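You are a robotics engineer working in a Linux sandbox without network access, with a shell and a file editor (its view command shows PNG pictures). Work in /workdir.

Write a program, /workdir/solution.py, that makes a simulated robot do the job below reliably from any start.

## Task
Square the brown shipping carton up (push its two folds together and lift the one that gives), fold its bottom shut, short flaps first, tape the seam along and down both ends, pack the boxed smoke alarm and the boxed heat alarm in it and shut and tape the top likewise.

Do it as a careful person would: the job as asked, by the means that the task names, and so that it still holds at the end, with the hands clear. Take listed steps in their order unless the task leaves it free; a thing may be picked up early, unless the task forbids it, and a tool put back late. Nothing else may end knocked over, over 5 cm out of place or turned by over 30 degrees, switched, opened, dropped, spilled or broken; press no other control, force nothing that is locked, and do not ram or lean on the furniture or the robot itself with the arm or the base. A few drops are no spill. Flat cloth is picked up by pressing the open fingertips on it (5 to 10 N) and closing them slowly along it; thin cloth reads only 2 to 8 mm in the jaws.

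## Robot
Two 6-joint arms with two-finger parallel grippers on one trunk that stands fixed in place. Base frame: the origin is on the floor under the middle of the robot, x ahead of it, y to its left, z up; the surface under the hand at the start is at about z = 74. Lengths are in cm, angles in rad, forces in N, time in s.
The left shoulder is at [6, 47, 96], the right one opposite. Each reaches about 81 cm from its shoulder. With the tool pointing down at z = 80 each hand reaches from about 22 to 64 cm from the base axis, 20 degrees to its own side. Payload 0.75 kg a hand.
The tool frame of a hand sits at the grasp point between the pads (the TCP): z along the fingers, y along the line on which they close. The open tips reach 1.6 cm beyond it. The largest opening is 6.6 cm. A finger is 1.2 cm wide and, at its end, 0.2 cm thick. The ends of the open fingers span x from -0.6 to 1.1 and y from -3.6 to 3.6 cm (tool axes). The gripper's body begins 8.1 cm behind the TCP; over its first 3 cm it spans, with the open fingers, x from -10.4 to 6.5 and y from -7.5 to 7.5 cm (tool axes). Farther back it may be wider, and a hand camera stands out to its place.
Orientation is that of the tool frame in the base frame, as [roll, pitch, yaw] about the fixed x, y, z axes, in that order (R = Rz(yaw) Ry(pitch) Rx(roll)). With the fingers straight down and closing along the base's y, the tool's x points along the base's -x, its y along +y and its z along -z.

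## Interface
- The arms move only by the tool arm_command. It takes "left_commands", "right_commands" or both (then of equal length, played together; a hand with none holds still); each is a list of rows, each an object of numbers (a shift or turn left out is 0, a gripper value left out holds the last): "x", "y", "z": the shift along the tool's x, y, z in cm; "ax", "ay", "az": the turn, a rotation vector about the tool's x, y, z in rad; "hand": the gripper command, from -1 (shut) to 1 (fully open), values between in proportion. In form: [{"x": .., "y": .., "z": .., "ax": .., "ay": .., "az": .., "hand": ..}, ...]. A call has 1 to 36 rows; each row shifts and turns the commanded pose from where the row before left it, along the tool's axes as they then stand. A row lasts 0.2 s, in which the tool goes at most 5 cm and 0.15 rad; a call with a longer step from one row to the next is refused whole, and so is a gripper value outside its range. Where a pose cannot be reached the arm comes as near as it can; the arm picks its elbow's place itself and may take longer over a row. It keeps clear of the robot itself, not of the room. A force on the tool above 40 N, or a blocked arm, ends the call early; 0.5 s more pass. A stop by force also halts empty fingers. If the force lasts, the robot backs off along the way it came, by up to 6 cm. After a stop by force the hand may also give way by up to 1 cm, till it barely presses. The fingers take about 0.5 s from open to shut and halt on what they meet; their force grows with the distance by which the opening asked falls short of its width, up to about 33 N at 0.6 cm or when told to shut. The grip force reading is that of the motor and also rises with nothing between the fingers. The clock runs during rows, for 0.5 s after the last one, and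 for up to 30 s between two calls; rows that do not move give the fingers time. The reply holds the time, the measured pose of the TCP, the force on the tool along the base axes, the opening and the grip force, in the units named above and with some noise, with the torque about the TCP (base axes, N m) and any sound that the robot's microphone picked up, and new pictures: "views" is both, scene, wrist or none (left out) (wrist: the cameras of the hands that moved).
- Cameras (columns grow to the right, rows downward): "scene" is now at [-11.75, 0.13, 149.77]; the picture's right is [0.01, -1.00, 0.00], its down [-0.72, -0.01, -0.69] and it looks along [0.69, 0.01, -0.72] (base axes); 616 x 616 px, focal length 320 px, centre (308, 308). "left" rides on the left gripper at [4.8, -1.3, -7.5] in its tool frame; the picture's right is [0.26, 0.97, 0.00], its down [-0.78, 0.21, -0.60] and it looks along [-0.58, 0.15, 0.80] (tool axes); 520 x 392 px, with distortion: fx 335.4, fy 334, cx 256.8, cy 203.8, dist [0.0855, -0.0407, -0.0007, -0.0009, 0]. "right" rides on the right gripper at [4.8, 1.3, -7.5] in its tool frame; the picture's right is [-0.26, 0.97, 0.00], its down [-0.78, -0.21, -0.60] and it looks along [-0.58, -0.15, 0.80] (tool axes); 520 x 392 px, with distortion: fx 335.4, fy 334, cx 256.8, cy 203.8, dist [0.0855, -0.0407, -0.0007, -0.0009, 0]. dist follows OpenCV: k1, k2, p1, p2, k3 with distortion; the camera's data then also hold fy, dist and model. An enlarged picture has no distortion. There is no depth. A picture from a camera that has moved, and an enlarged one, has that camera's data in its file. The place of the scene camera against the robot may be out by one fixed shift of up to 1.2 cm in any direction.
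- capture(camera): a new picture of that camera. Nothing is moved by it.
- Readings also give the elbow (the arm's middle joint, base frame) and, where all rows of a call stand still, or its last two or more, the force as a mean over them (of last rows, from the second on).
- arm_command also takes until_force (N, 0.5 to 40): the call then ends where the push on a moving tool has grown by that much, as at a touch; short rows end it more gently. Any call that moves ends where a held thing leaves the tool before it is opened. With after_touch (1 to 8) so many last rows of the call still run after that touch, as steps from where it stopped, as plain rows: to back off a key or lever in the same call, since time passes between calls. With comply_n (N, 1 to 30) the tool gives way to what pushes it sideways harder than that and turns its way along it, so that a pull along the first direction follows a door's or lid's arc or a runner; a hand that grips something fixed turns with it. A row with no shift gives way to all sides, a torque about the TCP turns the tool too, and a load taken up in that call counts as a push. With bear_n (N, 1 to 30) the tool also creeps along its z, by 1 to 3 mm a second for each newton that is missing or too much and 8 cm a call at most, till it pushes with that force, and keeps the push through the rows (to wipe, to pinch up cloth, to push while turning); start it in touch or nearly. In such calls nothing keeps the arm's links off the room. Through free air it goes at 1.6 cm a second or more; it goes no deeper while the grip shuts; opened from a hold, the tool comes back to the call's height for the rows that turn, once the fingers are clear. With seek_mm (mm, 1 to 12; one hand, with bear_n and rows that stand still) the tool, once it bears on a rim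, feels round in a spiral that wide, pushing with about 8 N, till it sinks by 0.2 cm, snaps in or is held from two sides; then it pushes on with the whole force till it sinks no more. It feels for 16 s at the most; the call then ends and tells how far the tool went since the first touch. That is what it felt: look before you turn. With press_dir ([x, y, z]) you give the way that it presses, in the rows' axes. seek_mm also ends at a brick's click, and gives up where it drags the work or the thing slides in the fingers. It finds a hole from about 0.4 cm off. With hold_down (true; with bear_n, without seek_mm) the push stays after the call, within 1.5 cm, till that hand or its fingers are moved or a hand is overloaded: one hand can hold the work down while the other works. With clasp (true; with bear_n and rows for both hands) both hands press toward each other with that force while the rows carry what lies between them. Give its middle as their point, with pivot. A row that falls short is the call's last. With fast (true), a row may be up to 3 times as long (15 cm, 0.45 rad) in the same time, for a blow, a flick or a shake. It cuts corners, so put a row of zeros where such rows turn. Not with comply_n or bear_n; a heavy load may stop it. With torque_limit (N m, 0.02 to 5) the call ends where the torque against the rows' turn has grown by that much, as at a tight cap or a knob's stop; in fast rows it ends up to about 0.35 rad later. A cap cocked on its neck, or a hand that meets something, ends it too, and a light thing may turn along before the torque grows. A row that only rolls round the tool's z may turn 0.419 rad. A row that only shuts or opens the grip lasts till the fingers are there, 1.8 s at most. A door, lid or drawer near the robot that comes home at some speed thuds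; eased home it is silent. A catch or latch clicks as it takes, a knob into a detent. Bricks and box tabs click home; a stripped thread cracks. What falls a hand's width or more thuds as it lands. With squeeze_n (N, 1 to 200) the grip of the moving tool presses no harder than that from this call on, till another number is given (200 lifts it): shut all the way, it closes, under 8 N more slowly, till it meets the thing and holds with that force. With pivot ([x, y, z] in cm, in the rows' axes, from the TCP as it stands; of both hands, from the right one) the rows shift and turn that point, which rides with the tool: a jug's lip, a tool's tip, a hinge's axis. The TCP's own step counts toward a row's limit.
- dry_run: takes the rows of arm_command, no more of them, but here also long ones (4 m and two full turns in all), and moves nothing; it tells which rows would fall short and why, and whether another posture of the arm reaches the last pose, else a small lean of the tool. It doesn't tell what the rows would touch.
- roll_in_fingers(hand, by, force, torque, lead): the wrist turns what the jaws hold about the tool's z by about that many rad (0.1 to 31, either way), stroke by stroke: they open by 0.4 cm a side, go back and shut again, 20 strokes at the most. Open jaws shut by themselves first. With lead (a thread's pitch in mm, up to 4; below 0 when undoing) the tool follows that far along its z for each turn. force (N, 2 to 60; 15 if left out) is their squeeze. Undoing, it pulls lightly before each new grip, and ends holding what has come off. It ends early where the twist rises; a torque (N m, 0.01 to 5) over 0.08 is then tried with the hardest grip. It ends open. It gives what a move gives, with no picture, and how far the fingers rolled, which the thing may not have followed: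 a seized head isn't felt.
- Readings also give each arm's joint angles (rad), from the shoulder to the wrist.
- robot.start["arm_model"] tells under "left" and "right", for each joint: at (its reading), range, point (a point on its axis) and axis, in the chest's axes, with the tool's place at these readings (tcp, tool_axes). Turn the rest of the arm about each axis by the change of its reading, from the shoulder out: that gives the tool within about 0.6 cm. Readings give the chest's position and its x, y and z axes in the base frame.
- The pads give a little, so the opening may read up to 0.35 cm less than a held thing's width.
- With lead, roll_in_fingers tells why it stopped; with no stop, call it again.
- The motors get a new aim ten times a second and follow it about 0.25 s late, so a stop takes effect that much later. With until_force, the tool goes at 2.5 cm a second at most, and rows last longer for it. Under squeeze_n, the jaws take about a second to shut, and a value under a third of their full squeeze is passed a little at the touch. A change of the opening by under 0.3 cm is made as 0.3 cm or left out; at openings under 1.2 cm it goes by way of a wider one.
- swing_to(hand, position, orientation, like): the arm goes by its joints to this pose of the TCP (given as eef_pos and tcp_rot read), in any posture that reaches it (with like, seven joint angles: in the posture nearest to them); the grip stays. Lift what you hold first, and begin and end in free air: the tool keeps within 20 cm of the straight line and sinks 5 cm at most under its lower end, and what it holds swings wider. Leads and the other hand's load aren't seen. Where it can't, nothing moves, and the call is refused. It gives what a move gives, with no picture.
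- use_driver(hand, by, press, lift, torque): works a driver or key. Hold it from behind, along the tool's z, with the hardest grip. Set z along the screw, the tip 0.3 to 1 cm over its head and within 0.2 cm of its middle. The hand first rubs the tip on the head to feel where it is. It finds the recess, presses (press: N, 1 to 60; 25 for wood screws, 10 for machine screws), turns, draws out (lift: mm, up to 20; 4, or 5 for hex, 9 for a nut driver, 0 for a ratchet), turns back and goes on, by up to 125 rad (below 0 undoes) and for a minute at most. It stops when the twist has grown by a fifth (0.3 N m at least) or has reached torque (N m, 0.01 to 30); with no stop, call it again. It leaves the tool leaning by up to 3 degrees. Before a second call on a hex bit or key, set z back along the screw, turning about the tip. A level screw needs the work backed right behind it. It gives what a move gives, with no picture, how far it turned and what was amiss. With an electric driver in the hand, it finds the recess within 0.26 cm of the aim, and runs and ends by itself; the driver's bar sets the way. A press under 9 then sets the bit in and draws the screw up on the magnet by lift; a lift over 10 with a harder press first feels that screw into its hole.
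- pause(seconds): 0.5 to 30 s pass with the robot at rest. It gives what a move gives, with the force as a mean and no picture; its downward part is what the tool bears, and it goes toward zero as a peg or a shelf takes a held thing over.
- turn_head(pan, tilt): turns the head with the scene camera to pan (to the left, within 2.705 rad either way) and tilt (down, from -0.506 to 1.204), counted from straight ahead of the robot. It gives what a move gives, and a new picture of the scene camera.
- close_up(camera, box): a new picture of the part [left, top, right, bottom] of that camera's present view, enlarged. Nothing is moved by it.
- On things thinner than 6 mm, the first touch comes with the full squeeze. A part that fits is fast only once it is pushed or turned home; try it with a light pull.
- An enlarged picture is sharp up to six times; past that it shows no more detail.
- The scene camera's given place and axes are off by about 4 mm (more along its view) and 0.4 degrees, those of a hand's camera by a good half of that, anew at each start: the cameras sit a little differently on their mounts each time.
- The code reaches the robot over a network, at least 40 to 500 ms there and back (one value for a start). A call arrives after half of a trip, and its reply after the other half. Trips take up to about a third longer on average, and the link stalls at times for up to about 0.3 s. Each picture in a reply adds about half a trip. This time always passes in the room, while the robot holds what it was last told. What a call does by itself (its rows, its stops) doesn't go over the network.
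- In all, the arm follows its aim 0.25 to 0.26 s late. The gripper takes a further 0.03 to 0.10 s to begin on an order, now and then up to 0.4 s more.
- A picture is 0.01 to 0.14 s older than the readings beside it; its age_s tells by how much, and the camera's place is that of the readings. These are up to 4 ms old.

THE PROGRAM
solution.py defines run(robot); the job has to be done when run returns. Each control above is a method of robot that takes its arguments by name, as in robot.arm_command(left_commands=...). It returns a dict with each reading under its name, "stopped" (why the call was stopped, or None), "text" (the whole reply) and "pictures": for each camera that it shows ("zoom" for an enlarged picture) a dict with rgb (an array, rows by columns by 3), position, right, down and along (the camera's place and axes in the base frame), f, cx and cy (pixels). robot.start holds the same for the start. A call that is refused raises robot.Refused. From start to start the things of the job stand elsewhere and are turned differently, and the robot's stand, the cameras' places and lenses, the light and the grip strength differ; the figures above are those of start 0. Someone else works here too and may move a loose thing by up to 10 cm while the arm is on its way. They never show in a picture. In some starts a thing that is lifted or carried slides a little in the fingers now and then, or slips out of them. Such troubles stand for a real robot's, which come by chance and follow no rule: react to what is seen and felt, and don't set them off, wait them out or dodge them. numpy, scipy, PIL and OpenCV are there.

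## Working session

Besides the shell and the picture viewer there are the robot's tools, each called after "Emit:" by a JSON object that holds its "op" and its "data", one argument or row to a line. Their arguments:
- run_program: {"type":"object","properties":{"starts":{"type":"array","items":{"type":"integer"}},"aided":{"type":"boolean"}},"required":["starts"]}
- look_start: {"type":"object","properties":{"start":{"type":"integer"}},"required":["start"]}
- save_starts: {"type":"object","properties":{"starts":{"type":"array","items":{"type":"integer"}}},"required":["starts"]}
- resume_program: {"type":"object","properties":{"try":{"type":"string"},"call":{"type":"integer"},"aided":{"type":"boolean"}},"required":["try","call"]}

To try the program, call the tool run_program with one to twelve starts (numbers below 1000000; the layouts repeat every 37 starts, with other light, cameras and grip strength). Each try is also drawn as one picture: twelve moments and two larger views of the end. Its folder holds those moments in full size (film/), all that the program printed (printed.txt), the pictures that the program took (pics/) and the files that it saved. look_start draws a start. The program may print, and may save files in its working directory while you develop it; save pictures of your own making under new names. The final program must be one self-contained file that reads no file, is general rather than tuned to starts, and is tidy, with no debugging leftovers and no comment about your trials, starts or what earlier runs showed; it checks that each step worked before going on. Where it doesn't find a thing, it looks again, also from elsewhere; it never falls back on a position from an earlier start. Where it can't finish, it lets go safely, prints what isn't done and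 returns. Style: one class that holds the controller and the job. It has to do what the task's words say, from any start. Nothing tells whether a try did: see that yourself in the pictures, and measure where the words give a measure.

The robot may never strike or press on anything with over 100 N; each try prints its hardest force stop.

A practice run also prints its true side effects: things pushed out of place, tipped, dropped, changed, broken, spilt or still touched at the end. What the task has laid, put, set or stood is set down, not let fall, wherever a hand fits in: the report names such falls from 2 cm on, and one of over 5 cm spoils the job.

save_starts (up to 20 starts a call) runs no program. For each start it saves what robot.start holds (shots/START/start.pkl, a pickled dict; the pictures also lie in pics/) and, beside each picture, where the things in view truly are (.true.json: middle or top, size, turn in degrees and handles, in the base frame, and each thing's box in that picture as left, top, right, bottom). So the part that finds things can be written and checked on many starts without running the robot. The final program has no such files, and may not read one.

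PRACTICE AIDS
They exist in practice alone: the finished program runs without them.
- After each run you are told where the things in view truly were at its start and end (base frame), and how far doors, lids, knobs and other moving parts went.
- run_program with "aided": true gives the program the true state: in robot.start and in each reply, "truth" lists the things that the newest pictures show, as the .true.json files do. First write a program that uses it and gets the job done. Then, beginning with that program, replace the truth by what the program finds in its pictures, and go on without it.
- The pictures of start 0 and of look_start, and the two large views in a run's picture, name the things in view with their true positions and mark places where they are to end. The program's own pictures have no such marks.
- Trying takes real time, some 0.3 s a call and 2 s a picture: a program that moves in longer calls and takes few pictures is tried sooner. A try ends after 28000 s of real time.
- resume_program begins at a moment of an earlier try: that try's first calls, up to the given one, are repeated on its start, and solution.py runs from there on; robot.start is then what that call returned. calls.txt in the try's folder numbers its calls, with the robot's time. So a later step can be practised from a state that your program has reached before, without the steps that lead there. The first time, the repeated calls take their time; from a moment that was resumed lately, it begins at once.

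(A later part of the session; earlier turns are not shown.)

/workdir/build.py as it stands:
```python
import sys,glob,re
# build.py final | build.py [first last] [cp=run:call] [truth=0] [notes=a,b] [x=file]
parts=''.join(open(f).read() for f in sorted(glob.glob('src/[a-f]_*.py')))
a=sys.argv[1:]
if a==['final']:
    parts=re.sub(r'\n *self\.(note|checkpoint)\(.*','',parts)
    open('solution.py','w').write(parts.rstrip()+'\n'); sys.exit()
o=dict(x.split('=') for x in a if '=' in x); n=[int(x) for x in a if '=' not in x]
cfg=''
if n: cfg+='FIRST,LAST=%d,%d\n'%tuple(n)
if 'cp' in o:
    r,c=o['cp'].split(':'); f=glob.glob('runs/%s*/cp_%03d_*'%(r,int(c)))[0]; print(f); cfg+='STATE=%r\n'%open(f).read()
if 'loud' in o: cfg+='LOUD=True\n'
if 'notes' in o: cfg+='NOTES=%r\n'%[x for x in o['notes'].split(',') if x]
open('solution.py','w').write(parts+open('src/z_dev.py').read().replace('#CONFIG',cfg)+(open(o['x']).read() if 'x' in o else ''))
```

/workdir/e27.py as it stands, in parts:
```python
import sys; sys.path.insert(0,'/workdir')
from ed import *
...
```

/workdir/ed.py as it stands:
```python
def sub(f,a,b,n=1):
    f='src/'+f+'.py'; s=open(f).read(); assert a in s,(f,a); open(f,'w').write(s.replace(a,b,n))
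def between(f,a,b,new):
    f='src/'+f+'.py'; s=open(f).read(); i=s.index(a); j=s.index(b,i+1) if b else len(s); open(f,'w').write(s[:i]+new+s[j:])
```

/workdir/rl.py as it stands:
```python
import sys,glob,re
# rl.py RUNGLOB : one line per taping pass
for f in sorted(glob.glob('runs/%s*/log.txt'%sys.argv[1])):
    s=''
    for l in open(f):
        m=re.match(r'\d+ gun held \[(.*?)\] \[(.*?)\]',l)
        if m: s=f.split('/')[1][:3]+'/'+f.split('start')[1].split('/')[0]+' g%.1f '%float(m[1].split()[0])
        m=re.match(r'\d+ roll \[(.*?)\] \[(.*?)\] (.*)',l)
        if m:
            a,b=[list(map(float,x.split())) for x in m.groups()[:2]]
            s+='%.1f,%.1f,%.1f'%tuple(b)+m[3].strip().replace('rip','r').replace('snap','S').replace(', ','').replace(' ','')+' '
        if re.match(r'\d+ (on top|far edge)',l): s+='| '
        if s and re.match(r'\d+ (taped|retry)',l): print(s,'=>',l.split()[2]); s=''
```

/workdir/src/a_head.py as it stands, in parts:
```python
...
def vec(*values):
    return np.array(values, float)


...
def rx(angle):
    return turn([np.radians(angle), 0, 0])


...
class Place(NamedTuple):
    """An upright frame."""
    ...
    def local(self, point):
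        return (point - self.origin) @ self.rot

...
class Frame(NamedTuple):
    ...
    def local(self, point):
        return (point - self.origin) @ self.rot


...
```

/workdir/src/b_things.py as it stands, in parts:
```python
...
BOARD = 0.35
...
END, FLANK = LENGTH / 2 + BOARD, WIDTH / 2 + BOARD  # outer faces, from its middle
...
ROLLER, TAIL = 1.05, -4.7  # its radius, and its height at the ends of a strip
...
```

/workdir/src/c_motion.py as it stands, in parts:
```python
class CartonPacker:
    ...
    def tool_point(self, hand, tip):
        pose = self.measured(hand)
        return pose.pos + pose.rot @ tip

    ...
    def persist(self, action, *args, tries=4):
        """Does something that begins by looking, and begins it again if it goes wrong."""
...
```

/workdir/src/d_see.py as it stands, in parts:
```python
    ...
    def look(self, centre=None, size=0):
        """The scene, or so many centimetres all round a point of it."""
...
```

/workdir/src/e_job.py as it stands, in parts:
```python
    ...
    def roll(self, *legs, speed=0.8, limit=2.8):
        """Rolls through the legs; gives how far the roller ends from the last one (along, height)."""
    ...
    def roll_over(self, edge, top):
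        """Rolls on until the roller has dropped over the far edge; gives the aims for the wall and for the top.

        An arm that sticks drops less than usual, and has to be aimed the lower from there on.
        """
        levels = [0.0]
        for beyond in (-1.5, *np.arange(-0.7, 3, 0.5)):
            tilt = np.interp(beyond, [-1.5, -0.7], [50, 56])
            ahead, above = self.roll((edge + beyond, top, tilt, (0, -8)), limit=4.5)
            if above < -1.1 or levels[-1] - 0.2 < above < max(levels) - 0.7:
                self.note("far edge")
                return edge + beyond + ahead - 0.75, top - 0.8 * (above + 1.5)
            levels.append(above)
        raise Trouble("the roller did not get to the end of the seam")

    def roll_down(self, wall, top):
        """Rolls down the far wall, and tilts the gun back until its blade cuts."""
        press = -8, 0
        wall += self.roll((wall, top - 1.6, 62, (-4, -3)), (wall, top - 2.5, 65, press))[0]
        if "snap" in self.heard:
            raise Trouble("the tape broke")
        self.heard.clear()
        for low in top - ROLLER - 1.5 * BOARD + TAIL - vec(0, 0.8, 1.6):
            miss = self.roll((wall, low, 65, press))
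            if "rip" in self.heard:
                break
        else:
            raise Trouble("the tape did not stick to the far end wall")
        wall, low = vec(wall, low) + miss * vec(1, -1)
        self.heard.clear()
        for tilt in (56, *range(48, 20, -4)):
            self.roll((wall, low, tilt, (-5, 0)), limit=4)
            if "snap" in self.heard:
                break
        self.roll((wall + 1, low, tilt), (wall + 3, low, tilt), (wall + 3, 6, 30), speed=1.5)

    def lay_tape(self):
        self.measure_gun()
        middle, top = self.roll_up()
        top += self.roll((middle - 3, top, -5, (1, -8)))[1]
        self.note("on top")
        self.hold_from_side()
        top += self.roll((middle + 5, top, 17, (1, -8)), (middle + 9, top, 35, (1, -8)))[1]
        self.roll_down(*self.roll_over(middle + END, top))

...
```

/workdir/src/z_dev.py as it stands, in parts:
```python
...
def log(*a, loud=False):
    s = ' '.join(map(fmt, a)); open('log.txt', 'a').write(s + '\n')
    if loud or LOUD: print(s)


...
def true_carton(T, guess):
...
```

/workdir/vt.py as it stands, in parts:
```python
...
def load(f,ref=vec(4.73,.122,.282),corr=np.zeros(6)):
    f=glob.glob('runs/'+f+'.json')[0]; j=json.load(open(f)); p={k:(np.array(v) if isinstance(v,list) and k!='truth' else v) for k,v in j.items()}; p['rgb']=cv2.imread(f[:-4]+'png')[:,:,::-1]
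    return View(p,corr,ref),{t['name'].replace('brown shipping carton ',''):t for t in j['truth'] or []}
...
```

```bash
cd /workdir; cat > e28.py <<'E'
import sys; sys.path.insert(0,'/workdir')
from ed import *
sub('e_job','''        """Rolls on until the roller has dropped over the far edge; gives the aims for the wall and for the top.

        An arm that sticks drops less than usual, and has to be aimed the lower from there on.
        """
''','''        """Rolls on until the roller has dropped over the far edge; gives the wall's place and the roller's lag.

        The tape's pull and the friction of the joints hold it up by that much more than usual.
        """
''')
sub('e_job','''                return edge + beyond + ahead - 0.75, top - 0.8 * (above + 1.5)
''','''                return edge + beyond + ahead - 0.75, above + 1.5
''')
sub('e_job','''    def roll_down(self, wall, top):
        """Rolls down the far wall, and tilts the gun back until its blade cuts."""
        press = -8, 0
        wall += self.roll((wall, top - 1.6, 62, (-4, -3)), (wall, top - 2.5, 65, press))[0]
''','''    def roll_down(self, top, wall, lag):
        """Rolls down the far wall, and tilts the gun back until its blade cuts."""
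        press, first = (-8, 0), top - 3 - 1.4 * lag
        wall += self.roll((wall, first + 0.9, 62, (-4, -3)), (wall, first, 65, press))[0]
''')
sub('e_job','''for low in top - ROLLER - 1.5 * BOARD + TAIL - vec(0, 0.8, 1.6):''','''for low in top - ROLLER - 1.5 * BOARD + TAIL - 0.8 * lag - vec(0, 0.8, 1.6):''')
sub('e_job','''self.roll_down(*self.roll_over(middle + END, top))''','''self.roll_down(top, *self.roll_over(middle + END, top))''')
E
python3 e28.py; cat > x9.py <<'E'
def custom(job):
    for i in range(3):
        job.taped.clear()
        job.persist(job.tape,'bottom')
E
ls runs/139_start105/cp_* runs/139_start109/cp_* runs/139_start107/cp_* runs/139_start102/cp_*| grep -i tap; sed -n 109,125p src/z_dev.py
```

```text
runs/139_start102/cp_205_5_taping_the_bottom.b64
runs/139_start102/cp_416_9_taping_the_top.b64
runs/139_start105/cp_177_5_taping_the_bottom.b64
runs/139_start105/cp_641_9_taping_the_top.b64
runs/139_start107/cp_179_5_taping_the_bottom.b64
runs/139_start107/cp_391_9_taping_the_top.b64
runs/139_start109/cp_187_5_taping_the_bottom.b64
runs/139_start109/cp_438_9_taping_the_top.b64
def run(robot):
    n, st = pickle.loads(base64.b64decode(STATE)) if STATE else (0, {})
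    job = Dev(Counting(robot, n))
    rich = lambda v: ({'Aim': Aim, 'Place': Place}[v['_t']](*v['v']) if '_t' in v else {k: rich(x) for k, x in v.items()}) if isinstance(v, dict) else v
    job.__dict__.update(rich(st))
    if 'gun_rest' in st: job.gun_home = job.gun_rest
    try:
        if 'custom' in globals(): return custom(job)
        for i, (name, step) in enumerate(job.steps()):
            if FIRST <= i <= LAST:
                job.checkpoint('%d %s' % (i, name)); step()
        job.checkpoint('%d end' % (LAST + 1)); job.note('end', loud=True)
    except Exception:
        log('FAILED', repr(sys.exc_info()[1])[:200], [f'{f.name}:{f.lineno}' for f in traceback.extract_tb(sys.exc_info()[2])][1:], loud=True); job.note('failed', loud=True)
```

```bash
cd /workdir; sed -i 's/range(3)/range(4)/' x9.py; python3 build.py cp=139_start105:177 notes=x x=x9.py
```

```text
runs/139_start105/cp_177_5_taping_the_bottom.b64
```

Emit:
{"op": "resume_program", "data": {
  "try": "139_start105",
  "call": 177,
  "aided": true
}}

```text
start 105: the program ran to its end; ended at 1211 s after 364 calls; force stops 0; side effects: sh smoke is still touched; sh heat is still touched; picture: runs/140_start105/film.png
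truly, at the start (base frame, cm): brown shipping carton middle [39.0, -5.5, 74.2], turned -90.0 degrees; boxed smoke alarm middle [32.1, 23.0, 79.2], turned -50.0 degrees; brown shipping carton inside top [33.3, -5.5, 82.8], turned -90.0 degrees; boxed heat alarm middle [49.2, 20.3, 79.2], turned 155.0 degrees; brown shipping carton back wall middle [39.0, -22.5, 75.2], turned to 178.0 degrees (shut 90.0, open 0.0); brown shipping carton back bottom flap middle [28.4, -22.5, 75.2], turned to 0.0 degrees (shut 90.0, open 0.0); brown shipping carton front bottom flap middle [28.4, -5.5, 74.2], turned to 0.0 degrees (shut 90.0, open 0.0); brown shipping carton left wall middle [39.0, -2.0, 74.9], turned to 2.0 degrees (shut 90.0, open 0.0); brown shipping carton left bottom flap middle [28.8, -2.0, 74.9], turned to 0.0 degrees (shut 90.0, open 0.0); brown shipping carton back top flap middle [49.6, -22.5, 75.2], turned to 0.0 degrees (shut 90.0, open 0.0); brown shipping carton front top flap middle [49.6, -5.5, 74.2], turned to 0.0 degrees (shut 90.0, open 0.0); brown shipping carton left top flap middle [49.2, -2.0, 74.9], turned to 0.0 degrees (shut 90.0, open 0.0)
truly, at the end (base frame, cm): brown shipping carton middle [33.7, -20.8, 88.9], turned -38.0 degrees; boxed smoke alarm middle [-5.6, -3.2, 88.5], turned -90.0 degrees; brown shipping carton inside top [39.0, -13.9, 94.6], turned -38.0 degrees; boxed heat alarm middle [7.5, -3.1, 88.5], turned 90.0 degrees; brown shipping carton front bottom flap middle [36.4, -17.4, 95.2], turned to 89.9 degrees (shut 90.0, open 0.0); brown shipping carton right bottom flap middle [45.3, -18.8, 94.8], turned to 89.7 degrees (shut 90.0, open 0.0); brown shipping carton right wall middle [48.7, -21.4, 88.9], turned to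 89.7 degrees (shut 90.0, open 0.0); brown shipping carton left bottom flap middle [32.9, -9.1, 94.8], turned to 89.7 degrees (shut 90.0, open 0.0); brown shipping carton back bottom flap middle [41.8, -10.5, 95.2], turned to 90.0 degrees (shut 90.0, open 0.0); brown shipping carton front top flap middle [33.7, -20.7, 78.3], turned to 0.5 degrees (shut 90.0, open 0.0); red tape gun middle [43.0, -48.5, 76.9], turned 8.0 degrees; brown shipping carton left wall middle [29.5, -6.4, 88.9], turned to 89.7 degrees (shut 90.0, open 0.0); brown shipping carton right top flap middle [48.7, -21.4, 78.7], turned to -0.0 degrees (shut 90.0, open 0.0); brown shipping carton back wall middle [44.4, -7.1, 88.9], turned to 90.3 degrees (shut 90.0, open 0.0)
truly, parts that move: brown shipping carton back wall turns from 90 (shut) to 0 (open) degrees: 178 at the start, 46.5 to 178 on the way, 90.3 at the end; brown shipping carton back bottom flap turns from 90 (shut) to 0 (open) degrees: 0 at the start, -2 to 90.1 on the way, 90 at the end; brown shipping carton front bottom flap turns from 90 (shut) to 0 (open) degrees: 0 at the start, -4.7 to 90.3 on the way, 89.9 at the end; brown shipping carton left wall turns from 90 (shut) to 0 (open) degrees: 2 at the start, 2 to 133.5 on the way, 89.7 at the end; brown shipping carton left bottom flap turns from 90 (shut) to 0 (open) degrees: 0 at the start, 0 to 98.4 on the way, 89.7 at the end; brown shipping carton back top flap turns from 90 (shut) to 0 (open) degrees: 0 at the start, -1.1 to 1.4 on the way, 0.9 at the end; brown shipping carton front top flap turns from 90 (shut) to 0 (open) degrees: 0 at the start, -0.2 to 2 on the way, 0.5 at the end; brown shipping carton left top flap turns from 90 (shut) to 0 (open) degrees: 0 at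 the start, 0 to 0 on the way, 0 at the end
378 retry tape the roller left its track  | (38.8 -14.1 88.9|51) wall 90 B 90 - 90 90 T 0 - 0 1 gun x 0.5 tilt 87
```

```bash
cd /workdir; python3 rl.py 140
```

```text
140/105 g-5.3 0.3,0.8,-0.1r -0.0,0.4,-0.2r 0.1,0.3,0.2r 0.9,3.0,1.1 0.0,0.2,-0.5r 0.1,-0.2,0.0rr | 0.5,0.4,0.0rrrrr 0.3,1.5,-1.1 0.3,1.3,-1.4 | 0.7,-0.0,0.5r 0.8,-0.1,0.9r 0.8,0.1,0.8r 0.9,0.4,0.7 0.8,0.4,0.7 0.9,0.6,0.7S 0.6,0.0,0.5  => 0.64
140/105 g-5.4 0.5,0.6,0.2r 0.2,0.6,0.1r 0.4,0.9,0.8r 1.2,4.3,1.3 -0.1,-0.2,-0.4r 0.0,-0.6,0.0rr | 0.5,0.5,-0.0rrrrr 0.5,1.2,-0.6 0.2,1.1,-1.3 | 0.6,-0.0,0.6r 0.8,-0.1,1.1r 0.9,0.1,0.9r 0.8,0.2,0.7 0.9,0.2,0.7 1.0,0.4,0.7S 0.5,-0.1,0.6  => 0.63
140/105 g-5.3 0.4,0.7,0.2r 0.1,0.6,-0.0r 0.1,0.2,0.2r 0.8,3.8,1.1 -0.1,-0.1,-0.4r 0.0,-0.4,0.0rr | 0.2,0.7,-0.0rrrrr 0.0,1.4,-0.8 0.1,1.1,-1.1 0.2,1.1,-1.1 | 0.7,-2.6,2.3r  => tape
140/105 g-5.0 0.3,0.8,0.0r -0.1,0.4,0.1r 0.0,0.1,0.2 1.1,4.5,1.3r -0.2,0.2,-0.3r -0.1,-0.3,0.0rr | 0.4,0.5,0.0rrrr 0.1,1.4,-0.8 0.1,1.2,-1.2 | 0.4,0.1,0.9r 0.6,-0.1,1.1r 0.6,0.1,0.8r 0.6,0.3,0.8 0.6,0.3,0.6 0.7,0.5,0.7S 0.5,0.1,0.6  => 0.64
140/105 g-5.0 0.4,0.9,0.1r 0.1,0.3,-0.1r 0.2,0.1,0.3 1.2,4.7,1.4r 0.1,0.3,-0.3r 0.1,-0.1,0.0rr | 0.1,0.5,-0.1rrrrr 0.1,1.0,-0.5 -0.1,1.2,-1.6 | 0.3,0.1,0.3r 0.2,-0.2,0.6r 0.3,0.1,0.5 0.3,0.2,0.3 0.2,0.2,0.3 0.2,0.5,0.3S 0.1,0.1,0.3  => 0.64
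```

```bash
cd /workdir; sed -n 1,72p src/z_dev.py | cut -c1-260; cat runs/140_start105/pics/*.true.json 2>/dev/null | head -c 300; ls runs/140_start105/pics | head
```

```text
# ============================================================================ DEV
import sys, base64, json, pickle, time, traceback
np.set_printoptions(precision=2, suppress=True, linewidth=170)
STATE, FIRST, LAST, NOTES, LOUD = None, 0, 99, True, False
#CONFIG


def fmt(x):
    if isinstance(x, Place): return '(%.1f %.1f %.1f|%.0f)' % (*x.origin, x.yaw)
    if isinstance(x, (float, np.floating)): return '%.2f' % x
    return str(x)


def log(*a, loud=False):
    s = ' '.join(map(fmt, a)); open('log.txt', 'a').write(s + '\n')
    if loud or LOUD: print(s)


class Counting:
    def __init__(self, robot, n):
        self._r, self.n, self.start, self.Refused, self.heard, self.T, self.pic = robot, n, robot.start, robot.Refused, [], {}, None

    def __getattr__(self, name):
        def call(**kw):
            self.n += 1
            r = getattr(self._r, name)(**kw)
            if r.get('pictures'):
                self.pic = next(iter(r['pictures'].values())); self.truth = r.get('truth') or []
                self.T = {t['name'].replace('brown shipping carton ', ''): t for t in self.truth}
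            for l in r['text'].split('\n'):
                if l.startswith('heard'):
                    self.heard.append(l[7:])
                    if set(l[7:].replace(',', ' ').split()) - {'rip', 'snap'}: log('  HEARD', self.n, l[:100], loud=True)
                elif name not in ('dry_run', 'capture', 'close_up', 'turn_head') and not l.startswith(('hardest', 'stops so', 'time', 'left_', 'right_', 'chest', 'head', 'left joints', 'right joints', 'truth')) and l.strip():
                    log('  TEXT', self.n, l[:110], loud='left the tool' not in l)
            return r
        return call


def true_place(T, name, guess):
    if name in BOXES:
        t = T['boxed ' + name]; return Place(vec(*t['centre'][:2], t['foot_top_z'][0]), guess.yaw + wrap(t['yaw'] - guess.yaw, 180))
    if name == 'tape gun':
        t = T['red tape gun']; return Place(vec(*t['centre'][:2], TABLE), t['yaw'])
    if name == 'carton' and guess.origin[2] > 75: return true_carton(T, guess)
    t = T['inside']; p = Place(vec(*t['top'][:2], TABLE), t['yaw'] + 90)
    return Place(p.at(5.7, -8.5, 0), p.yaw)


class Dev(CartonPacker):
    def save(self, tag, **more):
        cam, name = self.robot.pic, 'g%03d_%s' % (self.robot.n, tag.replace(' ', '_'))
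        cv2.imwrite(name + '.png', cam['rgb'][:, :, ::-1])
        json.dump({k: (v.tolist() if hasattr(v, 'tolist') else v) for k, v in cam.items() if k != 'rgb'} | {'truth': self.robot.truth, 'corr': self.correction.tolist(), 'tint': self.table_tint.tolist(), 'read': {k: v for k, v in self.reply.items() if k.startsw

    def state(self):
        T = self.robot.T; g = lambda n, k='now': T.get(n, {}).get(k)
        try: c = fmt(true_carton(T, self.carton))
        except Exception: c = ''
        r = lambda x: '-' if x is None else '%.0f' % x
        if 'back wall' in T and 'left wall' in T and abs(g('left wall', 'centre')[2] - 88.9) > 0.5 and (g('left bottom flap') or 0) < 5: c += ' %s %s' % (np.array(g('left wall', 'centre')), np.array(g('back wall', 'centre')))
        return f"| {c} wall {r(g('left wall'))} B {' '.join(r(g(n + ' bottom flap')) for n in ('left', 'right', 'front', 'back'))} T {' '.join(r(g(n + ' top flap')) for n in ('left', 'right', 'front', 'back'))}" + self.gun_state()

    def gun_state(self):
        t = self.robot.T.get('red tape gun')
        if not t or t['centre'][2] < 82 or 'handles' not in t: return ''
        try: K = true_carton(self.robot.T, self.carton)
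        except Exception: return ''
        c, h = K.local(np.array(t['centre']))[0], K.local(np.array(t['handles'][0]))[0]
        return ' gun x %.1f tilt %s' % (c + (c - h) * 1.5, t.get('tilt'))

215_zoom.json
215_zoom.png
216_scene.json
216_scene.png
217_zoom.json
217_zoom.png
220_zoom.json
220_zoom.png
227_zoom.json
227_zoom.png
```

```bash
cd /workdir; python3 - <<'E'
import json
for f in ('139_start105/g229_retry','139_start105/g209_gun_held','139_start105/g193_tape_gun'):
    j=json.load(open('runs/%s.json'%f))
    print([t for t in j['truth'] if 'gun' in t['name']]); print({k:v for k,v in j['read'].items() if 'right' in k})
E
```

```text
[{'name': 'red tape gun', 'centre': [22.7, -0.1, 106.2], 'size': [30.7, 12.5, 5.8], 'yaw': -41.0, 'tilt': 87, 'foot_top_z': [95.3, 117.1], 'handles': [[15.6, 6.0, 107.5]]}]
{'right_eef_pos': [17.39, 4.01, 105.44], 'right_tcp_rot': [-1.887, 0.256, -1.572], 'right_force': [-0.1, 0.3, -0.4], 'right_ft_torque': [0.23, 0.51, 0.16], 'right_gripper_width': 2.16, 'right_grasp_force': 32.8, 'right_joint angles': [1.723, 0.555, 0.0, 1.248, -1.257, 1.569, 0.511], 'right_elbow': [2.81, -26.41, 118.4], "right joints allow a turn about the tool's z of": [2.443, -3.491]}
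[{'name': 'red tape gun', 'centre': [43.9, -43.5, 103.0], 'size': [30.7, 12.5, 5.8], 'yaw': -78.0, 'tilt': 87, 'foot_top_z': [87.1, 118.9], 'handles': [[42.3, -41.7, 112.2]]}]
{'right_eef_pos': [42.2, -42.66, 107.99], 'right_tcp_rot': [-3.058, 0.708, -2.236], 'right_force': [-8.1, 2.0, -7.9], 'right_ft_torque': [-0.11, -0.12, -0.18], 'right_gripper_width': 2.16, 'right_grasp_force': 32.9, 'right_joint angles': [-0.178, -0.278, 0.0, 1.96, 0.644, 1.093, -1.25], 'right_elbow': [3.61, -46.6, 126.52], "right joints allow a turn about the tool's z of": [4.189, -1.745]}
[{'name': 'red tape gun', 'centre': [42.4, -48.8, 76.9], 'size': [30.7, 12.5, 5.8], 'yaw': 5.0, 'tilt': 0, 'foot_top_z': [74.0, 79.8], 'handles': [[33.2, -51.3, 76.9]]}]
{'right_eef_pos': [30.51, -39.46, 112.62], 'right_tcp_rot': [2.836, 0.249, -2.653], 'right_force': [3.9, 0.8, 1.5], 'right_ft_torque': [0.08, -0.12, -0.02], 'right_gripper_width': 6.6, 'right_grasp_force': 0.1, 'right_joint angles': [0.002, -0.405, 0.0, 1.803, 0.387, 1.665, -0.475], 'right_elbow': [-0.4, -46.98, 125.89]}
```

```bash
cd /workdir; cat > x9.py <<'E'
def true_roller(job):
    job.look(job.carton.origin, 32)
    t = job.robot.T.get('red tape gun')
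    if not t or 'handles' not in t: return 'no gun'
    K = true_carton(job.robot.T, job.carton); K = Place(vec(*K.origin[:2], job.carton.origin[2]), K.yaw)
    c, h = K.local(np.array(t['centre'])), K.local(np.array(t['handles'][0]))
    d = (h - c)[1:]; tilt = np.degrees(np.arctan2(d[0], d[1])) - np.degrees(np.arctan2(1.69, 9.38))
    r = c + rx(-tilt) @ vec(0, 5.15, -14.3)
    seen = K.local(job.tool_point('right', job.roller))
    return 'TRUE %.2f %.2f tilt %.0f x %.1f | read %s F %s' % (r[1], r[2], tilt, c[0], seen, (np.array(job.reply['right_force']) @ K.rot))

def custom(job):
    roll = job.roll
    def logged(*legs, **kw):
        for leg in legs:
            try: m = roll(leg, **kw)
            finally: log('   ', leg[3:], true_roller(job))
        return m
    job.roll = logged
    for i in range(PASSES):
        job.taped.clear()
        job.persist(job.tape, END_)
PASSES, END_ = 2, 'bottom'
E
python3 build.py cp=139_start105:177 notes=x x=x9.py
```

```text
runs/139_start105/cp_177_5_taping_the_bottom.b64
```

Emit:
{"op": "resume_program", "data": {
  "try": "139_start105",
  "call": 177,
  "aided": true
}}

```text
start 105: the program ran to its end; ended at 772 s after 219 calls; force stops 0; side effects: sh smoke is still touched; sh heat is still touched; picture: runs/141_start105/film.png
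truly, at the start (base frame, cm): brown shipping carton middle [39.0, -5.5, 74.2], turned -90.0 degrees; boxed smoke alarm middle [32.1, 23.0, 79.2], turned -50.0 degrees; brown shipping carton inside top [33.3, -5.5, 82.8], turned -90.0 degrees; boxed heat alarm middle [49.2, 20.3, 79.2], turned 155.0 degrees; brown shipping carton back wall middle [39.0, -22.5, 75.2], turned to 178.0 degrees (shut 90.0, open 0.0); brown shipping carton back bottom flap middle [28.4, -22.5, 75.2], turned to 0.0 degrees (shut 90.0, open 0.0); brown shipping carton front bottom flap middle [28.4, -5.5, 74.2], turned to 0.0 degrees (shut 90.0, open 0.0); brown shipping carton left wall middle [39.0, -2.0, 74.9], turned to 2.0 degrees (shut 90.0, open 0.0); brown shipping carton left bottom flap middle [28.8, -2.0, 74.9], turned to 0.0 degrees (shut 90.0, open 0.0); brown shipping carton back top flap middle [49.6, -22.5, 75.2], turned to 0.0 degrees (shut 90.0, open 0.0); brown shipping carton front top flap middle [49.6, -5.5, 74.2], turned to 0.0 degrees (shut 90.0, open 0.0); brown shipping carton left top flap middle [49.2, -2.0, 74.9], turned to 0.0 degrees (shut 90.0, open 0.0)
truly, at the end (base frame, cm): brown shipping carton middle [34.7, -21.0, 88.9], turned -35.0 degrees; boxed smoke alarm middle [-5.5, -3.2, 88.5], turned -90.0 degrees; brown shipping carton inside top [39.6, -13.8, 94.6], turned -35.0 degrees; boxed heat alarm middle [7.5, -3.1, 88.5], turned 90.0 degrees; brown shipping carton front bottom flap middle [37.1, -17.4, 95.2], turned to 89.9 degrees (shut 90.0, open 0.0); brown shipping carton right bottom flap middle [46.1, -18.3, 94.8], turned to 89.7 degrees (shut 90.0, open 0.0); brown shipping carton left bottom flap middle [33.2, -9.4, 94.8], turned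 to 89.7 degrees (shut 90.0, open 0.0); brown shipping carton right wall middle [49.7, -20.7, 88.9], turned to 89.8 degrees (shut 90.0, open 0.0); brown shipping carton back bottom flap middle [42.1, -10.2, 95.2], turned to 90.0 degrees (shut 90.0, open 0.0); brown shipping carton front top flap middle [34.7, -20.9, 78.3], turned to 0.7 degrees (shut 90.0, open 0.0); red tape gun middle [42.9, -48.4, 76.9], turned 8.0 degrees; brown shipping carton left wall middle [29.6, -6.9, 88.9], turned to 89.8 degrees (shut 90.0, open 0.0); brown shipping carton right top flap middle [49.7, -20.8, 78.7], turned to -0.0 degrees (shut 90.0, open 0.0)
truly, parts that move: brown shipping carton back wall turns from 90 (shut) to 0 (open) degrees: 178 at the start, 90.2 to 178 on the way, 90.2 at the end; brown shipping carton back bottom flap turns from 90 (shut) to 0 (open) degrees: 0 at the start, 0 to 90.1 on the way, 90 at the end; brown shipping carton front bottom flap turns from 90 (shut) to 0 (open) degrees: 0 at the start, 0 to 90.1 on the way, 89.9 at the end; brown shipping carton left wall turns from 90 (shut) to 0 (open) degrees: 2 at the start, 2 to 89.8 on the way, 89.8 at the end; brown shipping carton left bottom flap turns from 90 (shut) to 0 (open) degrees: 0 at the start, 0 to 89.8 on the way, 89.7 at the end; brown shipping carton back top flap turns from 90 (shut) to 0 (open) degrees: 0 at the start, -0.4 to 1.1 on the way, 0.4 at the end; brown shipping carton front top flap turns from 90 (shut) to 0 (open) degrees: 0 at the start, 0 to 1.5 on the way, 0.7 at the end; brown shipping carton left top flap turns from 90 (shut) to 0 (open) degrees: 0 at the start, 0 to 0 on the way, 0 at the end
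```

```bash
cd /workdir; grep -E "roll|TRUE|retry|taped" runs/141*/log.txt | paste -s -d' \n' | cut -c1-190 | head -70
```

```text
214 roll [-13.4  -4.7  -5. ] [ 0.08 -0.28  0.02]       () TRUE -14.55 -4.18 tilt -3 x 0.4 | read [ -0.69 -13.48  -4.68] F [ 13.05 -10.03  -0.2 ]
216 roll [-13.4  -4.7  -5. ] [0.29 0.44 0.3 ] rip      ((8, 0),) TRUE -13.70 -4.11 tilt 1 x 0.4 | read [ -0.5  -11.18  -4.26] F [ 12.48 -15.51   0.4 ]
218 roll [-13.   -4.7  -5. ] [0.17 0.3  0.28]       ((8, 0),) TRUE -13.64 -4.19 tilt 2 x 0.3 | read [ -0.63 -10.88  -4.28] F [ 11.12 -15.62   0.6 ]
220 roll [-13.   -1.5  -5. ] [0.12 0.7  0.4 ] rip      ((8, 0),) TRUE -13.58 -0.96 tilt 2 x 0.3 | read [ -0.68 -10.48  -0.96] F [ -6.76  -3.02 -10.9 ]
222 roll [-12.3   0.   -5. ] [0.7  1.02 1.02] rip      ((8, 0),) TRUE -12.52 1.17 tilt 2 x 0.6 | read [-0.1  -9.45  1.16] F [ 0.11 -6.75 -4.6 ]
224 roll [-12.3   0.4  -5. ] [1.02 4.01 1.28]       ((8, 0),) TRUE -7.83 1.99 tilt -5 x 1.2 | read [ 0.2  -6.47  1.82] F [-1.74  3.11 -5.8 ]
226 roll [-9.1  0.4 -5. ] [0.64 0.25 0.98] rip      () TRUE -10.19 1.62 tilt -2 x 0.5 | read [-0.17 -8.62  1.38] F [10.79 -4.46  5.2 ]
228 roll [-9.1  1.6 -5. ] [ 0.11 -0.16 -0.28]       ((0, -8),) TRUE -10.45 1.63 tilt -2 x 0.5 | read [-0.7  -9.18  1.28] F [-6.98  5.08 -5.1 ]
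230 roll [-1.9  1.3 -5. ] [ 0.07 -0.6   0.02] rip, rip      ((1, -8),) TRUE -3.48 1.58 tilt -1 x 0.2 | read [-0.83 -2.24  1.31] F [ 9.22 -6.32  7.3 ]
236 roll [ 6.1  1.3 17. ] [ 0.13 -0.04 -0.16] rip, rip, rip      ((1, -8),) TRUE 5.26 1.55 tilt 21 x 0.0 | read [-0.78  6.91  0.95] F [-7.78 -4.29 -5.5 ]
238 roll [10.1  1.3 35. ] [ 0.43  0.25 -0.09] rip, rip      ((1, -8),) TRUE 9.85 1.60 tilt 39 x -0.1 | read [-0.55 11.44  0.6 ] F [-7.41 -7.65 -4.3 ]
240 roll [12.   1.2 50. ] [0.52 0.14 0.03] rip      ((0, -8),) TRUE 11.90 1.50 tilt 54 x -0.1 | read [-0.47 13.07  0.31] F [-7.52 -9.06 -2.2 ]
242 roll [12.8  1.2 56. ] [ 0.23  1.07 -1.4 ]       ((0, -8),) TRUE 13.42 0.06 tilt 58 x -0.4 | read [-0.77 14.75 -1.28] F [ -8.87 -10.09  -6.8 ]
244 roll [13.1 -1.  62. ] [ 0.42  0.73 -0.43] rip      ((-4, -3),) TRUE 13.56 -1.03 tilt 62 x -0.3 | read [-0.58 14.07 -1.59] F [-3.8   0.44 -2.9 ]
246 roll [13.1 -1.9 65. ] [ 0.47 -0.32  0.45]       ((-8, 0),) TRUE 13.40 -1.08 tilt 63 x 0.7 | read [-0.41 13.27 -0.86] F [-2.04  4.72 -2.4 ]
248 roll [12.8 -5.1 65. ] [ 0.58 -0.05  0.7 ] rip      ((-8, 0),) TRUE 13.37 -3.96 tilt 64 x 1.1 | read [-0.2  13.34 -3.82] F [0.07 8.22 1.2 ]
250 roll [12.7 -5.8 56. ] [0.63 0.03 0.68]       ((-5, 0),) TRUE 13.47 -4.90 tilt 55 x 0.9 | read [-0.15 13.33 -4.7 ] F [10.74 16.85 -5.8 ]
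252 roll [12.7 -5.8 48. ] [0.58 0.14 0.53]       ((-5, 0),) TRUE 13.49 -4.88 tilt 46 x 0.7 | read [-0.21 13.31 -4.81] F [11.48 17.02 -4.1 ]
254 roll [12.7 -5.8 44. ] [0.49 0.16 0.54] snap      ((-5, 0),) TRUE 13.60 -4.81 tilt 42 x 0.6 | read [-0.3  13.27 -4.8 ] F [11.96 16.87 -3.2 ]
256 roll [13.7 -5.8 44. ] [ 0.42 -0.24  0.58]       () TRUE 14.51 -5.14 tilt 43 x 0.6 | read [-0.28 14.39 -5.25] F [-9.26 -8.35 -6.3 ]
258 roll [15.7 -5.8 44. ] [ 0.65 -0.15  0.52]       () TRUE 16.58 -5.19 tilt 42 x 0.9 | read [ 0.09 16.46 -5.31] F [ -9.56 -10.31  -6.8 ]
260 roll [15.7  6.  30. ] [ 0.45 -0.37  0.6 ]       () TRUE 16.48 6.83 tilt 29 x 0.5 | read [-0.12 16.25  6.6 ] F [ 2.12  1.67 -9.1 ]
284 taped 0.64   322 roll [-13.4  -4.7  -5. ] [ 0.15 -0.15 -0.01]  
    () TRUE -14.58 -4.12 tilt -2 x 0.5 | read [ -0.58 -13.33  -4.71] F [ 13.01 -10.64   0.  ] 324 roll [-13.4  -4.7  -5. ] [0.34 0.62 0.21] rip 
    ((8, 0),) TRUE -13.73 -4.24 tilt 1 x 0.5 | read [ -0.42 -10.98  -4.35] F [ 10.62 -15.75  -0.4 ] 326 roll [-12.8  -4.7  -5. ] [0.36 0.42 0.17]  
    ((8, 0),) TRUE -13.50 -4.23 tilt 2 x 0.5 | read [ -0.4  -10.56  -4.39] F [ 12.14 -15.39   0.1 ] 328 roll [-12.8  -1.5  -5. ] [0.19 0.54 0.23] rip 
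    ((8, 0),) TRUE -13.62 -0.99 tilt 3 x 0.4 | read [ -0.58 -10.45  -1.13] F [ -4.4   -4.57 -10.4 ] 330 roll [-12.2   0.   -5. ] [0.64 1.03 0.94] rip 
    ((8, 0),) TRUE -12.56 1.17 tilt 2 x 0.5 | read [-0.13 -9.41  1.08] F [ 2.49 -6.9  -5.5 ] 332 roll [-12.2   0.4  -5. ] [1.11 4.49 1.23]  
    ((8, 0),) TRUE -7.67 2.03 tilt -6 x 1.3 | read [ 0.3  -5.95  1.77] F [-3.73  5.74 -9.1 ] 334 roll [-9.   0.4 -5. ] [0.54 0.39 0.89] rip 
    () TRUE -9.82 1.61 tilt -3 x 0.5 | read [-0.25 -8.44  1.29] F [10.91 -5.62  5.3 ] 336 roll [-9.   1.6 -5. ] [ 0.03 -0.   -0.38]  
    ((0, -8),) TRUE -10.33 1.54 tilt -2 x 0.4 | read [-0.75 -8.98  1.19] F [-8.88  6.93 -5.9 ] 338 roll [-1.8  1.2 -5. ] [ 0.07 -0.42  0.02] rip, rip 
    ((1, -8),) TRUE -3.27 1.59 tilt -1 x 0.1 | read [-0.77 -2.    1.22] F [10.06 -4.12  7.6 ] 344 roll [ 6.2  1.2 17. ] [ 0.16  0.11 -0.13] rip, rip 
    ((1, -8),) TRUE 5.58 1.55 tilt 20 x -0.2 | read [-0.85  7.04  0.89] F [-4.46 -2.93 -3.1 ] 346 roll [10.2  1.2 35. ] [ 0.27  0.15 -0.06] rip, rip 
    ((1, -8),) TRUE 9.71 1.64 tilt 40 x -0.4 | read [-0.78 11.34  0.53] F [-7.19 -7.93 -4.2 ] 348 roll [12.   1.2 50. ] [0.41 0.13 0.07] rip 
    ((0, -8),) TRUE 12.09 1.51 tilt 54 x -0.5 | read [-0.66 13.07  0.29] F [-7.36 -9.76 -2.4 ] 350 roll [12.8  1.2 56. ] [ 0.04  1.   -1.34]  
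    ((0, -8),) TRUE 13.40 0.13 tilt 58 x -0.8 | read [-1.05 14.69 -1.28] F [ -7.55 -10.31  -5.2 ] 352 roll [13.1 -1.2 62. ] [ 0.39  0.83 -0.37] rip 
    ((-4, -3),) TRUE 13.51 -0.90 tilt 63 x -0.6 | read [-0.72 14.14 -1.68] F [0.24 4.88 0.  ] 354 roll [13.1 -2.1 65. ] [ 0.21 -0.11  0.29]  
    ((-8, 0),) TRUE 13.49 -1.02 tilt 65 x 0.5 | read [-0.76 13.67 -1.17] F [-7.85 -0.16 -4.3 ] 356 roll [13.  -5.3 65. ] [ 0.45 -0.1   0.83] rip 
    ((-8, 0),) TRUE 13.42 -3.61 tilt 66 x 0.8 | read [-0.47 13.65 -3.81] F [-0.91  9.72 -0.1 ] 358 roll [12.9 -6.1 56. ] [0.61 0.04 0.69]  
    ((-5, 0),) TRUE 13.53 -4.79 tilt 56 x 0.7 | read [-0.34 13.69 -4.93] F [10.84 15.94 -4.8 ] 360 roll [12.9 -6.1 48. ] [0.51 0.17 0.61]  
    ((-5, 0),) TRUE 13.52 -4.75 tilt 48 x 0.5 | read [-0.44 13.69 -4.97] F [ 9.74 15.78 -4.8 ] 362 roll [12.9 -6.1 44. ] [0.5  0.19 0.63]  
    ((-5, 0),) TRUE 13.47 -4.74 tilt 44 x 0.4 | read [-0.45 13.64 -4.95] F [10.29 15.68 -2.9 ] 364 roll [12.9 -6.1 40. ] [0.53 0.42 0.61] snap 
    ((-5, 0),) TRUE 13.79 -4.80 tilt 39 x 0.3 | read [-0.41 13.8  -4.97] F [10.82 15.8  -3.  ] 366 roll [13.9 -6.1 40. ] [ 0.43 -0.37  0.55]  
    () TRUE 14.47 -5.26 tilt 40 x 0.4 | read [-0.42 14.56 -5.53] F [-9.68 -7.1  -6.5 ] 368 roll [15.9 -6.1 40. ] [ 0.45 -0.32  0.56]  
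    () TRUE 16.53 -5.26 tilt 40 x 0.6 | read [-0.24 16.61 -5.52] F [-9.18 -9.92 -5.9 ] 370 roll [15.9  6.  30. ] [ 0.25 -0.24  0.5 ]  
    () TRUE 16.80 6.75 tilt 29 x 0.3 | read [-0.44 16.7   6.5 ] F [-1.46 -0.53 -9.6 ] 394 taped 0.64  
```

```bash
cd /workdir; sed -i "s/^PASSES.*/PASSES, END_ = 2, 'top'/" x9.py; python3 build.py cp=139_start109:438 notes=x x=x9.py
```

```text
runs/139_start109/cp_438_9_taping_the_top.b64
```

Emit:
{"op": "resume_program", "data": {
  "try": "139_start109",
  "call": 438,
  "aided": true
}}

```text
start 109: the program ran to its end; ended at 1111 s after 251 calls; force stops 0; side effects: none; picture: runs/142_start109/film.png
truly, at the start (base frame, cm): brown shipping carton middle [43.2, -9.6, 74.2], turned -118.0 degrees; boxed smoke alarm middle [51.1, 11.1, 79.2], turned 46.0 degrees; brown shipping carton inside top [38.1, -6.9, 82.8], turned -118.0 degrees; boxed heat alarm middle [39.3, 25.1, 79.2], turned -82.0 degrees; brown shipping carton front bottom flap middle [33.7, -4.6, 74.2], turned to 0.0 degrees (shut 90.0, open 0.0); brown shipping carton left bottom flap middle [35.7, -1.7, 74.9], turned to 0.0 degrees (shut 90.0, open 0.0); brown shipping carton back bottom flap middle [25.8, -19.7, 75.2], turned to 0.0 degrees (shut 90.0, open 0.0); brown shipping carton left wall middle [44.8, -6.5, 74.9], turned to 2.0 degrees (shut 90.0, open 0.0); brown shipping carton back wall middle [35.2, -24.6, 75.2], turned to 178.0 degrees (shut 90.0, open 0.0); brown shipping carton left top flap middle [53.9, -11.2, 74.9], turned to 0.0 degrees (shut 90.0, open 0.0); brown shipping carton front top flap middle [52.6, -14.5, 74.2], turned to 0.0 degrees (shut 90.0, open 0.0); brown shipping carton back top flap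 middle [44.7, -29.6, 75.2], turned to 0.0 degrees (shut 90.0, open 0.0)
truly, at the end (base frame, cm): brown shipping carton middle [43.3, -7.8, 80.5], turned -39.0 degrees; boxed smoke alarm middle [33.6, -10.4, 79.9], turned 140.0 degrees; brown shipping carton inside top [37.8, -14.5, 74.8], turned -39.0 degrees; boxed heat alarm middle [42.5, -17.7, 79.9], turned 140.0 degrees; brown shipping carton back top flap middle [35.1, -18.0, 86.8], turned to 90.0 degrees (shut 90.0, open 0.0); brown shipping carton right top flap middle [43.9, -19.5, 86.4], turned to 89.8 degrees (shut 90.0, open 0.0); brown shipping carton back wall middle [32.4, -21.4, 80.5], turned to 90.5 degrees (shut 90.0, open 0.0); brown shipping carton left top flap middle [31.7, -9.6, 86.4], turned to 89.8 degrees (shut 90.0, open 0.0); brown shipping carton front top flap middle [40.5, -11.1, 86.8], turned to 90.0 degrees (shut 90.0, open 0.0); red tape gun middle [43.6, -48.4, 76.9], turned 4.0 degrees; brown shipping carton right wall middle [47.3, -22.3, 80.5], turned to 89.5 degrees (shut 90.0, open 0.0); brown shipping carton back bottom flap middle [35.1, -18.0, 74.2], turned to 90.0 degrees (shut 90.0, open 0.0)
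truly, parts that move: brown shipping carton front bottom flap turns from 90 (shut) to 0 (open) degrees: 0 at the start, -2.7 to 90.3 on the way, 90 at the end; brown shipping carton left bottom flap turns from 90 (shut) to 0 (open) degrees: 0 at the start, 0 to 104.3 on the way, 89.7 at the end; brown shipping carton back bottom flap turns from 90 (shut) to 0 (open) degrees: 0 at the start, -4.4 to 90.3 on the way, 90 at the end; brown shipping carton left wall turns from 90 (shut) to 0 (open) degrees: 2 at the start, 2 to 135 on the way, 89.5 at the end; brown shipping carton back wall turns from 90 (shut) to 0 (open) degrees: 178 at the start, 45 to 178 on the way, 90.5 at the end; brown shipping carton left top flap turns from 90 (shut) to 0 (open) degrees: 0 at the start, 0 to 97.8 on the way, 89.8 at the end; brown shipping carton front top flap turns from 90 (shut) to 0 (open) degrees: 0 at the start, -8.9 to 90.2 on the way, 90 at the end; brown shipping carton back top flap turns from 90 (shut) to 0 (open) degrees: 0 at the start, -7.3 to 90.3 on the way, 90 at the end
467 retry tape a thing slipped out of the fingers  | (37.2 -14.6 80.5|49) wall 90 B 90 - 90 90 T 90 90 90 88
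484 fallen tape gun (43.3 -48.7 74.0|24) 0.24 0.93
```

```bash
cd /workdir; cat > tr.py <<'E'
import sys,glob,re
for f in sorted(glob.glob('runs/%s*/log.txt'%sys.argv[1])):
    L=open(f).read().split('\n'); on=False
    for i,l in enumerate(L):
        m=re.match(r'\d+ roll \[(.*?)\]',l)
        if m and float(m[1].split()[2])>=35 and 'TRUE' in L[i+1] and float(m[1].split()[0])<14.6 and not 36<float(m[1].split()[2])<49: print(re.sub(' +',' ',l+L[i+1].split(' F ')[0]))
        if re.match(r'\d+ (retry|taped)',l): print(l[:60])
E
python3 tr.py 142
```

```text
467 retry tape a thing slipped out of the fingers  | (37.2 -
534 roll [ 9.3 1.6 35. ] [-0.13 -0.85 -0.06] rip, rip ((1, -8),) TRUE 7.97 1.61 tilt 42 x 0.2 | read [0.26 8.81 0.92]
536 roll [11.1 1.5 50. ] [-0.24 -1. -0.18] ((0, -8),) TRUE 9.80 1.45 tilt 57 x 0.3 | read [ 0.15 10.42 0.42]
538 roll [11.9 1.5 56. ] [-0.21 -0.9 -0.22] rip ((0, -8),) TRUE 10.66 1.55 tilt 64 x 0.3 | read [ 0.18 11.27 0.22]
540 roll [12.4 1.5 56. ] [-0.19 -0.86 -0.2 ] ((0, -8),) TRUE 11.03 1.68 tilt 65 x 0.3 | read [ 0.2 11.81 0.24]
542 roll [12.9 1.5 56. ] [-0.23 -0.89 -0.23] ((0, -8),) TRUE 11.72 1.55 tilt 64 x 0.3 | read [ 0.16 12.28 0.21]
544 roll [13.4 1.5 56. ] [-0.62 0.38 -2.19] ((0, -8),) TRUE 14.59 -1.88 tilt 54 x -0.1 | read [-0.23 14.05 -1.75]
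546 roll [13.1 0.4 62. ] [-0.18 -0.1 -1.25] rip ((-4, -3),) TRUE 13.39 -1.53 tilt 59 x 0.1 | read [ 0.22 12.53 -0.98]
548 roll [13.1 -0.5 65. ] [-0.07 -0.46 -0.63] rip ((-8, 0),) TRUE 13.30 -1.91 tilt 60 x 0.3 | read [ 0.32 11.81 -0.51]
550 roll [12.6 -4.2 65. ] [-0.03 -0.17 -0.17] rip ((-8, 0),) TRUE 13.43 -5.13 tilt 61 x 0.5 | read [ 0.41 11.92 -3.74]
552 roll [12.4 -4. 56. ] [-0.09 -0.13 -0.5 ] ((-5, 0),) TRUE 13.40 -5.34 tilt 52 x 0.4 | read [ 0.31 11.73 -4.05]
583 taped 0.52  
638 roll [ 9.7 1.6 35. ] [-0.1 -0.92 -0.06] rip, rip ((1, -8),) TRUE 8.14 1.61 tilt 42 x 0.3 | read [0.42 8.93 0.91]
640 roll [11.6 1.5 50. ] [-0.15 -0.96 -0.17] ((0, -8),) TRUE 9.93 1.54 tilt 58 x 0.4 | read [ 0.37 10.64 0.42]
642 roll [12.4 1.5 56. ] [-0.2 -0.81 -0.18] rip ((0, -8),) TRUE 10.86 1.65 tilt 64 x 0.2 | read [ 0.33 11.55 0.25]
644 roll [12.9 1.5 56. ] [-0.24 -0.88 -0.25] ((0, -8),) TRUE 11.29 1.55 tilt 64 x 0.3 | read [ 0.28 11.98 0.18]
646 roll [13.4 1.5 56. ] [-0.29 -0.72 -0.27] ((0, -8),) TRUE 12.26 1.35 tilt 63 x 0.0 | read [ 0.23 12.63 0.16]
648 roll [13.9 1.5 56. ] [-0.62 0.21 -2.12] ((0, -8),) TRUE 14.78 -1.96 tilt 54 x -0.1 | read [-0.09 14.07 -1.69]
650 roll [13.4 0.3 62. ] [-0.38 -0.18 -1.16] rip ((-4, -3),) TRUE 13.52 -1.75 tilt 59 x 0.1 | read [ 0.15 12.46 -1. ]
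652 roll [13.4 -0.6 65. ] [-0.07 -0.39 -0.62] ((-8, 0),) TRUE 13.48 -2.12 tilt 60 x 0.4 | read [ 0.45 11.89 -0.6 ]
654 roll [13. -4.2 65. ] [ 0.11 -0.21 -0.08] rip ((-8, 0),) TRUE 13.39 -5.12 tilt 61 x 0.8 | read [ 0.7 11.9 -3.71]
656 roll [12.8 -4.2 56. ] [-0.13 -0.19 -0.31] ((-5, 0),) TRUE 13.58 -5.35 tilt 52 x 0.7 | read [ 0.47 11.76 -4.01]
687 taped 0.52  
```

```bash
cd /workdir; cat > e29.py <<'E'
import sys; sys.path.insert(0,'/workdir')
from ed import *
sub('e_job','''        """Rolls down the far wall, and tilts the gun back until its blade cuts."""
        press, first = (-8, 0), top - 3 - 1.4 * lag
        wall += self.roll((wall, first + 0.9, 62, (-4, -3)), (wall, first, 65, press))[0]
''','''        """Rolls down the far wall, and tilts the gun back until its blade cuts.

        The roller is drawn clear of the edge before it presses, or it would climb back over it.
        """
        press, first = (-8, 0), top - 3 - 1.4 * lag
        wall += self.roll((wall + 0.5, first + 2.2, 58, (0, -8)), (wall, first + 0.9, 62, (-4, -3)),
                          (wall, first, 65, press))[0]
''')
E
python3 e29.py; python3 - <<'E'
s=open('/workdir/x9.py').read()
s=s.replace('''        for leg in legs:
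            try: m = roll(leg, **kw)
            finally: log('   ', leg[3:], true_roller(job))
        return m
''','''        try: return roll(*legs, **kw)
        finally:
            if legs[-1][2] == 65: log('   ', legs[-1][3:], true_roller(job))
''').replace("PASSES, END_ = 2, 'top'","PASSES, END_ = 6, 'bottom'")
open('/workdir/x9.py','w').write(s)
E
python3 build.py cp=139_start105:177 notes=x x=x9.py
```

```text
runs/139_start105/cp_177_5_taping_the_bottom.b64
```

Emit:
{"op": "resume_program", "data": {
  "try": "139_start105",
  "call": 177,
  "aided": true
}}

```text
start 105: the program ran to its end; ended at 1382 s after 450 calls; force stops 0; side effects: sh smoke is still touched; sh heat is still touched; picture: runs/143_start105/film.png
truly, at the start (base frame, cm): brown shipping carton middle [39.0, -5.5, 74.2], turned -90.0 degrees; boxed smoke alarm middle [32.1, 23.0, 79.2], turned -50.0 degrees; brown shipping carton inside top [33.3, -5.5, 82.8], turned -90.0 degrees; boxed heat alarm middle [49.2, 20.3, 79.2], turned 155.0 degrees; brown shipping carton back wall middle [39.0, -22.5, 75.2], turned to 178.0 degrees (shut 90.0, open 0.0); brown shipping carton back bottom flap middle [28.4, -22.5, 75.2], turned to 0.0 degrees (shut 90.0, open 0.0); brown shipping carton front bottom flap middle [28.4, -5.5, 74.2], turned to 0.0 degrees (shut 90.0, open 0.0); brown shipping carton left wall middle [39.0, -2.0, 74.9], turned to 2.0 degrees (shut 90.0, open 0.0); brown shipping carton left bottom flap middle [28.8, -2.0, 74.9], turned to 0.0 degrees (shut 90.0, open 0.0); brown shipping carton back top flap middle [49.6, -22.5, 75.2], turned to 0.0 degrees (shut 90.0, open 0.0); brown shipping carton front top flap middle [49.6,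 -5.5, 74.2], turned to 0.0 degrees (shut 90.0, open 0.0); brown shipping carton left top flap middle [49.2, -2.0, 74.9], turned to 0.0 degrees (shut 90.0, open 0.0)
truly, at the end (base frame, cm): brown shipping carton middle [35.1, -20.9, 88.9], turned -35.0 degrees; boxed smoke alarm middle [-5.6, -3.2, 88.5], turned -90.0 degrees; brown shipping carton inside top [40.0, -13.7, 94.6], turned -35.0 degrees; boxed heat alarm middle [7.5, -3.1, 88.5], turned 90.0 degrees; brown shipping carton front bottom flap middle [37.5, -17.3, 95.2], turned to 89.9 degrees (shut 90.0, open 0.0); brown shipping carton right bottom flap middle [46.5, -18.2, 94.8], turned to 89.7 degrees (shut 90.0, open 0.0); brown shipping carton left bottom flap middle [33.5, -9.3, 94.8], turned to 89.7 degrees (shut 90.0, open 0.0); brown shipping carton right wall middle [50.1, -20.6, 88.9], turned to 89.9 degrees (shut 90.0, open 0.0); brown shipping carton back bottom flap middle [42.5, -10.2, 95.2], turned to 90.0 degrees (shut 90.0, open 0.0); red tape gun middle [42.9, -48.3, 76.9], turned 8.0 degrees; brown shipping carton front top flap middle [35.1, -20.8, 78.3], turned to 0.8 degrees (shut 90.0, open 0.0); brown shipping carton left wall middle [30.0, -6.8, 88.9], turned to 89.9 degrees (shut 90.0, open 0.0); brown shipping carton right top flap middle [50.1, -20.7, 78.7], turned to -0.0 degrees (shut 90.0, open 0.0)
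truly, parts that move: brown shipping carton back wall turns from 90 (shut) to 0 (open) degrees: 178 at the start, 90.1 to 178 on the way, 90.1 at the end; brown shipping carton back bottom flap turns from 90 (shut) to 0 (open) degrees: 0 at the start, 0 to 90.2 on the way, 90 at the end; brown shipping carton front bottom flap turns from 90 (shut) to 0 (open) degrees: 0 at the start, 0 to 90.1 on the way, 89.9 at the end; brown shipping carton left wall turns from 90 (shut) to 0 (open) degrees: 2 at the start, 2 to 89.9 on the way, 89.9 at the end; brown shipping carton left bottom flap turns from 90 (shut) to 0 (open) degrees: 0 at the start, 0 to 89.9 on the way, 89.7 at the end; brown shipping carton back top flap turns from 90 (shut) to 0 (open) degrees: 0 at the start, -0.4 to 1.9 on the way, 1.7 at the end; brown shipping carton front top flap turns from 90 (shut) to 0 (open) degrees: 0 at the start, 0 to 1.6 on the way, 0.8 at the end; brown shipping carton left top flap turns from 90 (shut) to 0 (open) degrees: 0 at the start, 0 to 0 on the way, 0 at the end
```

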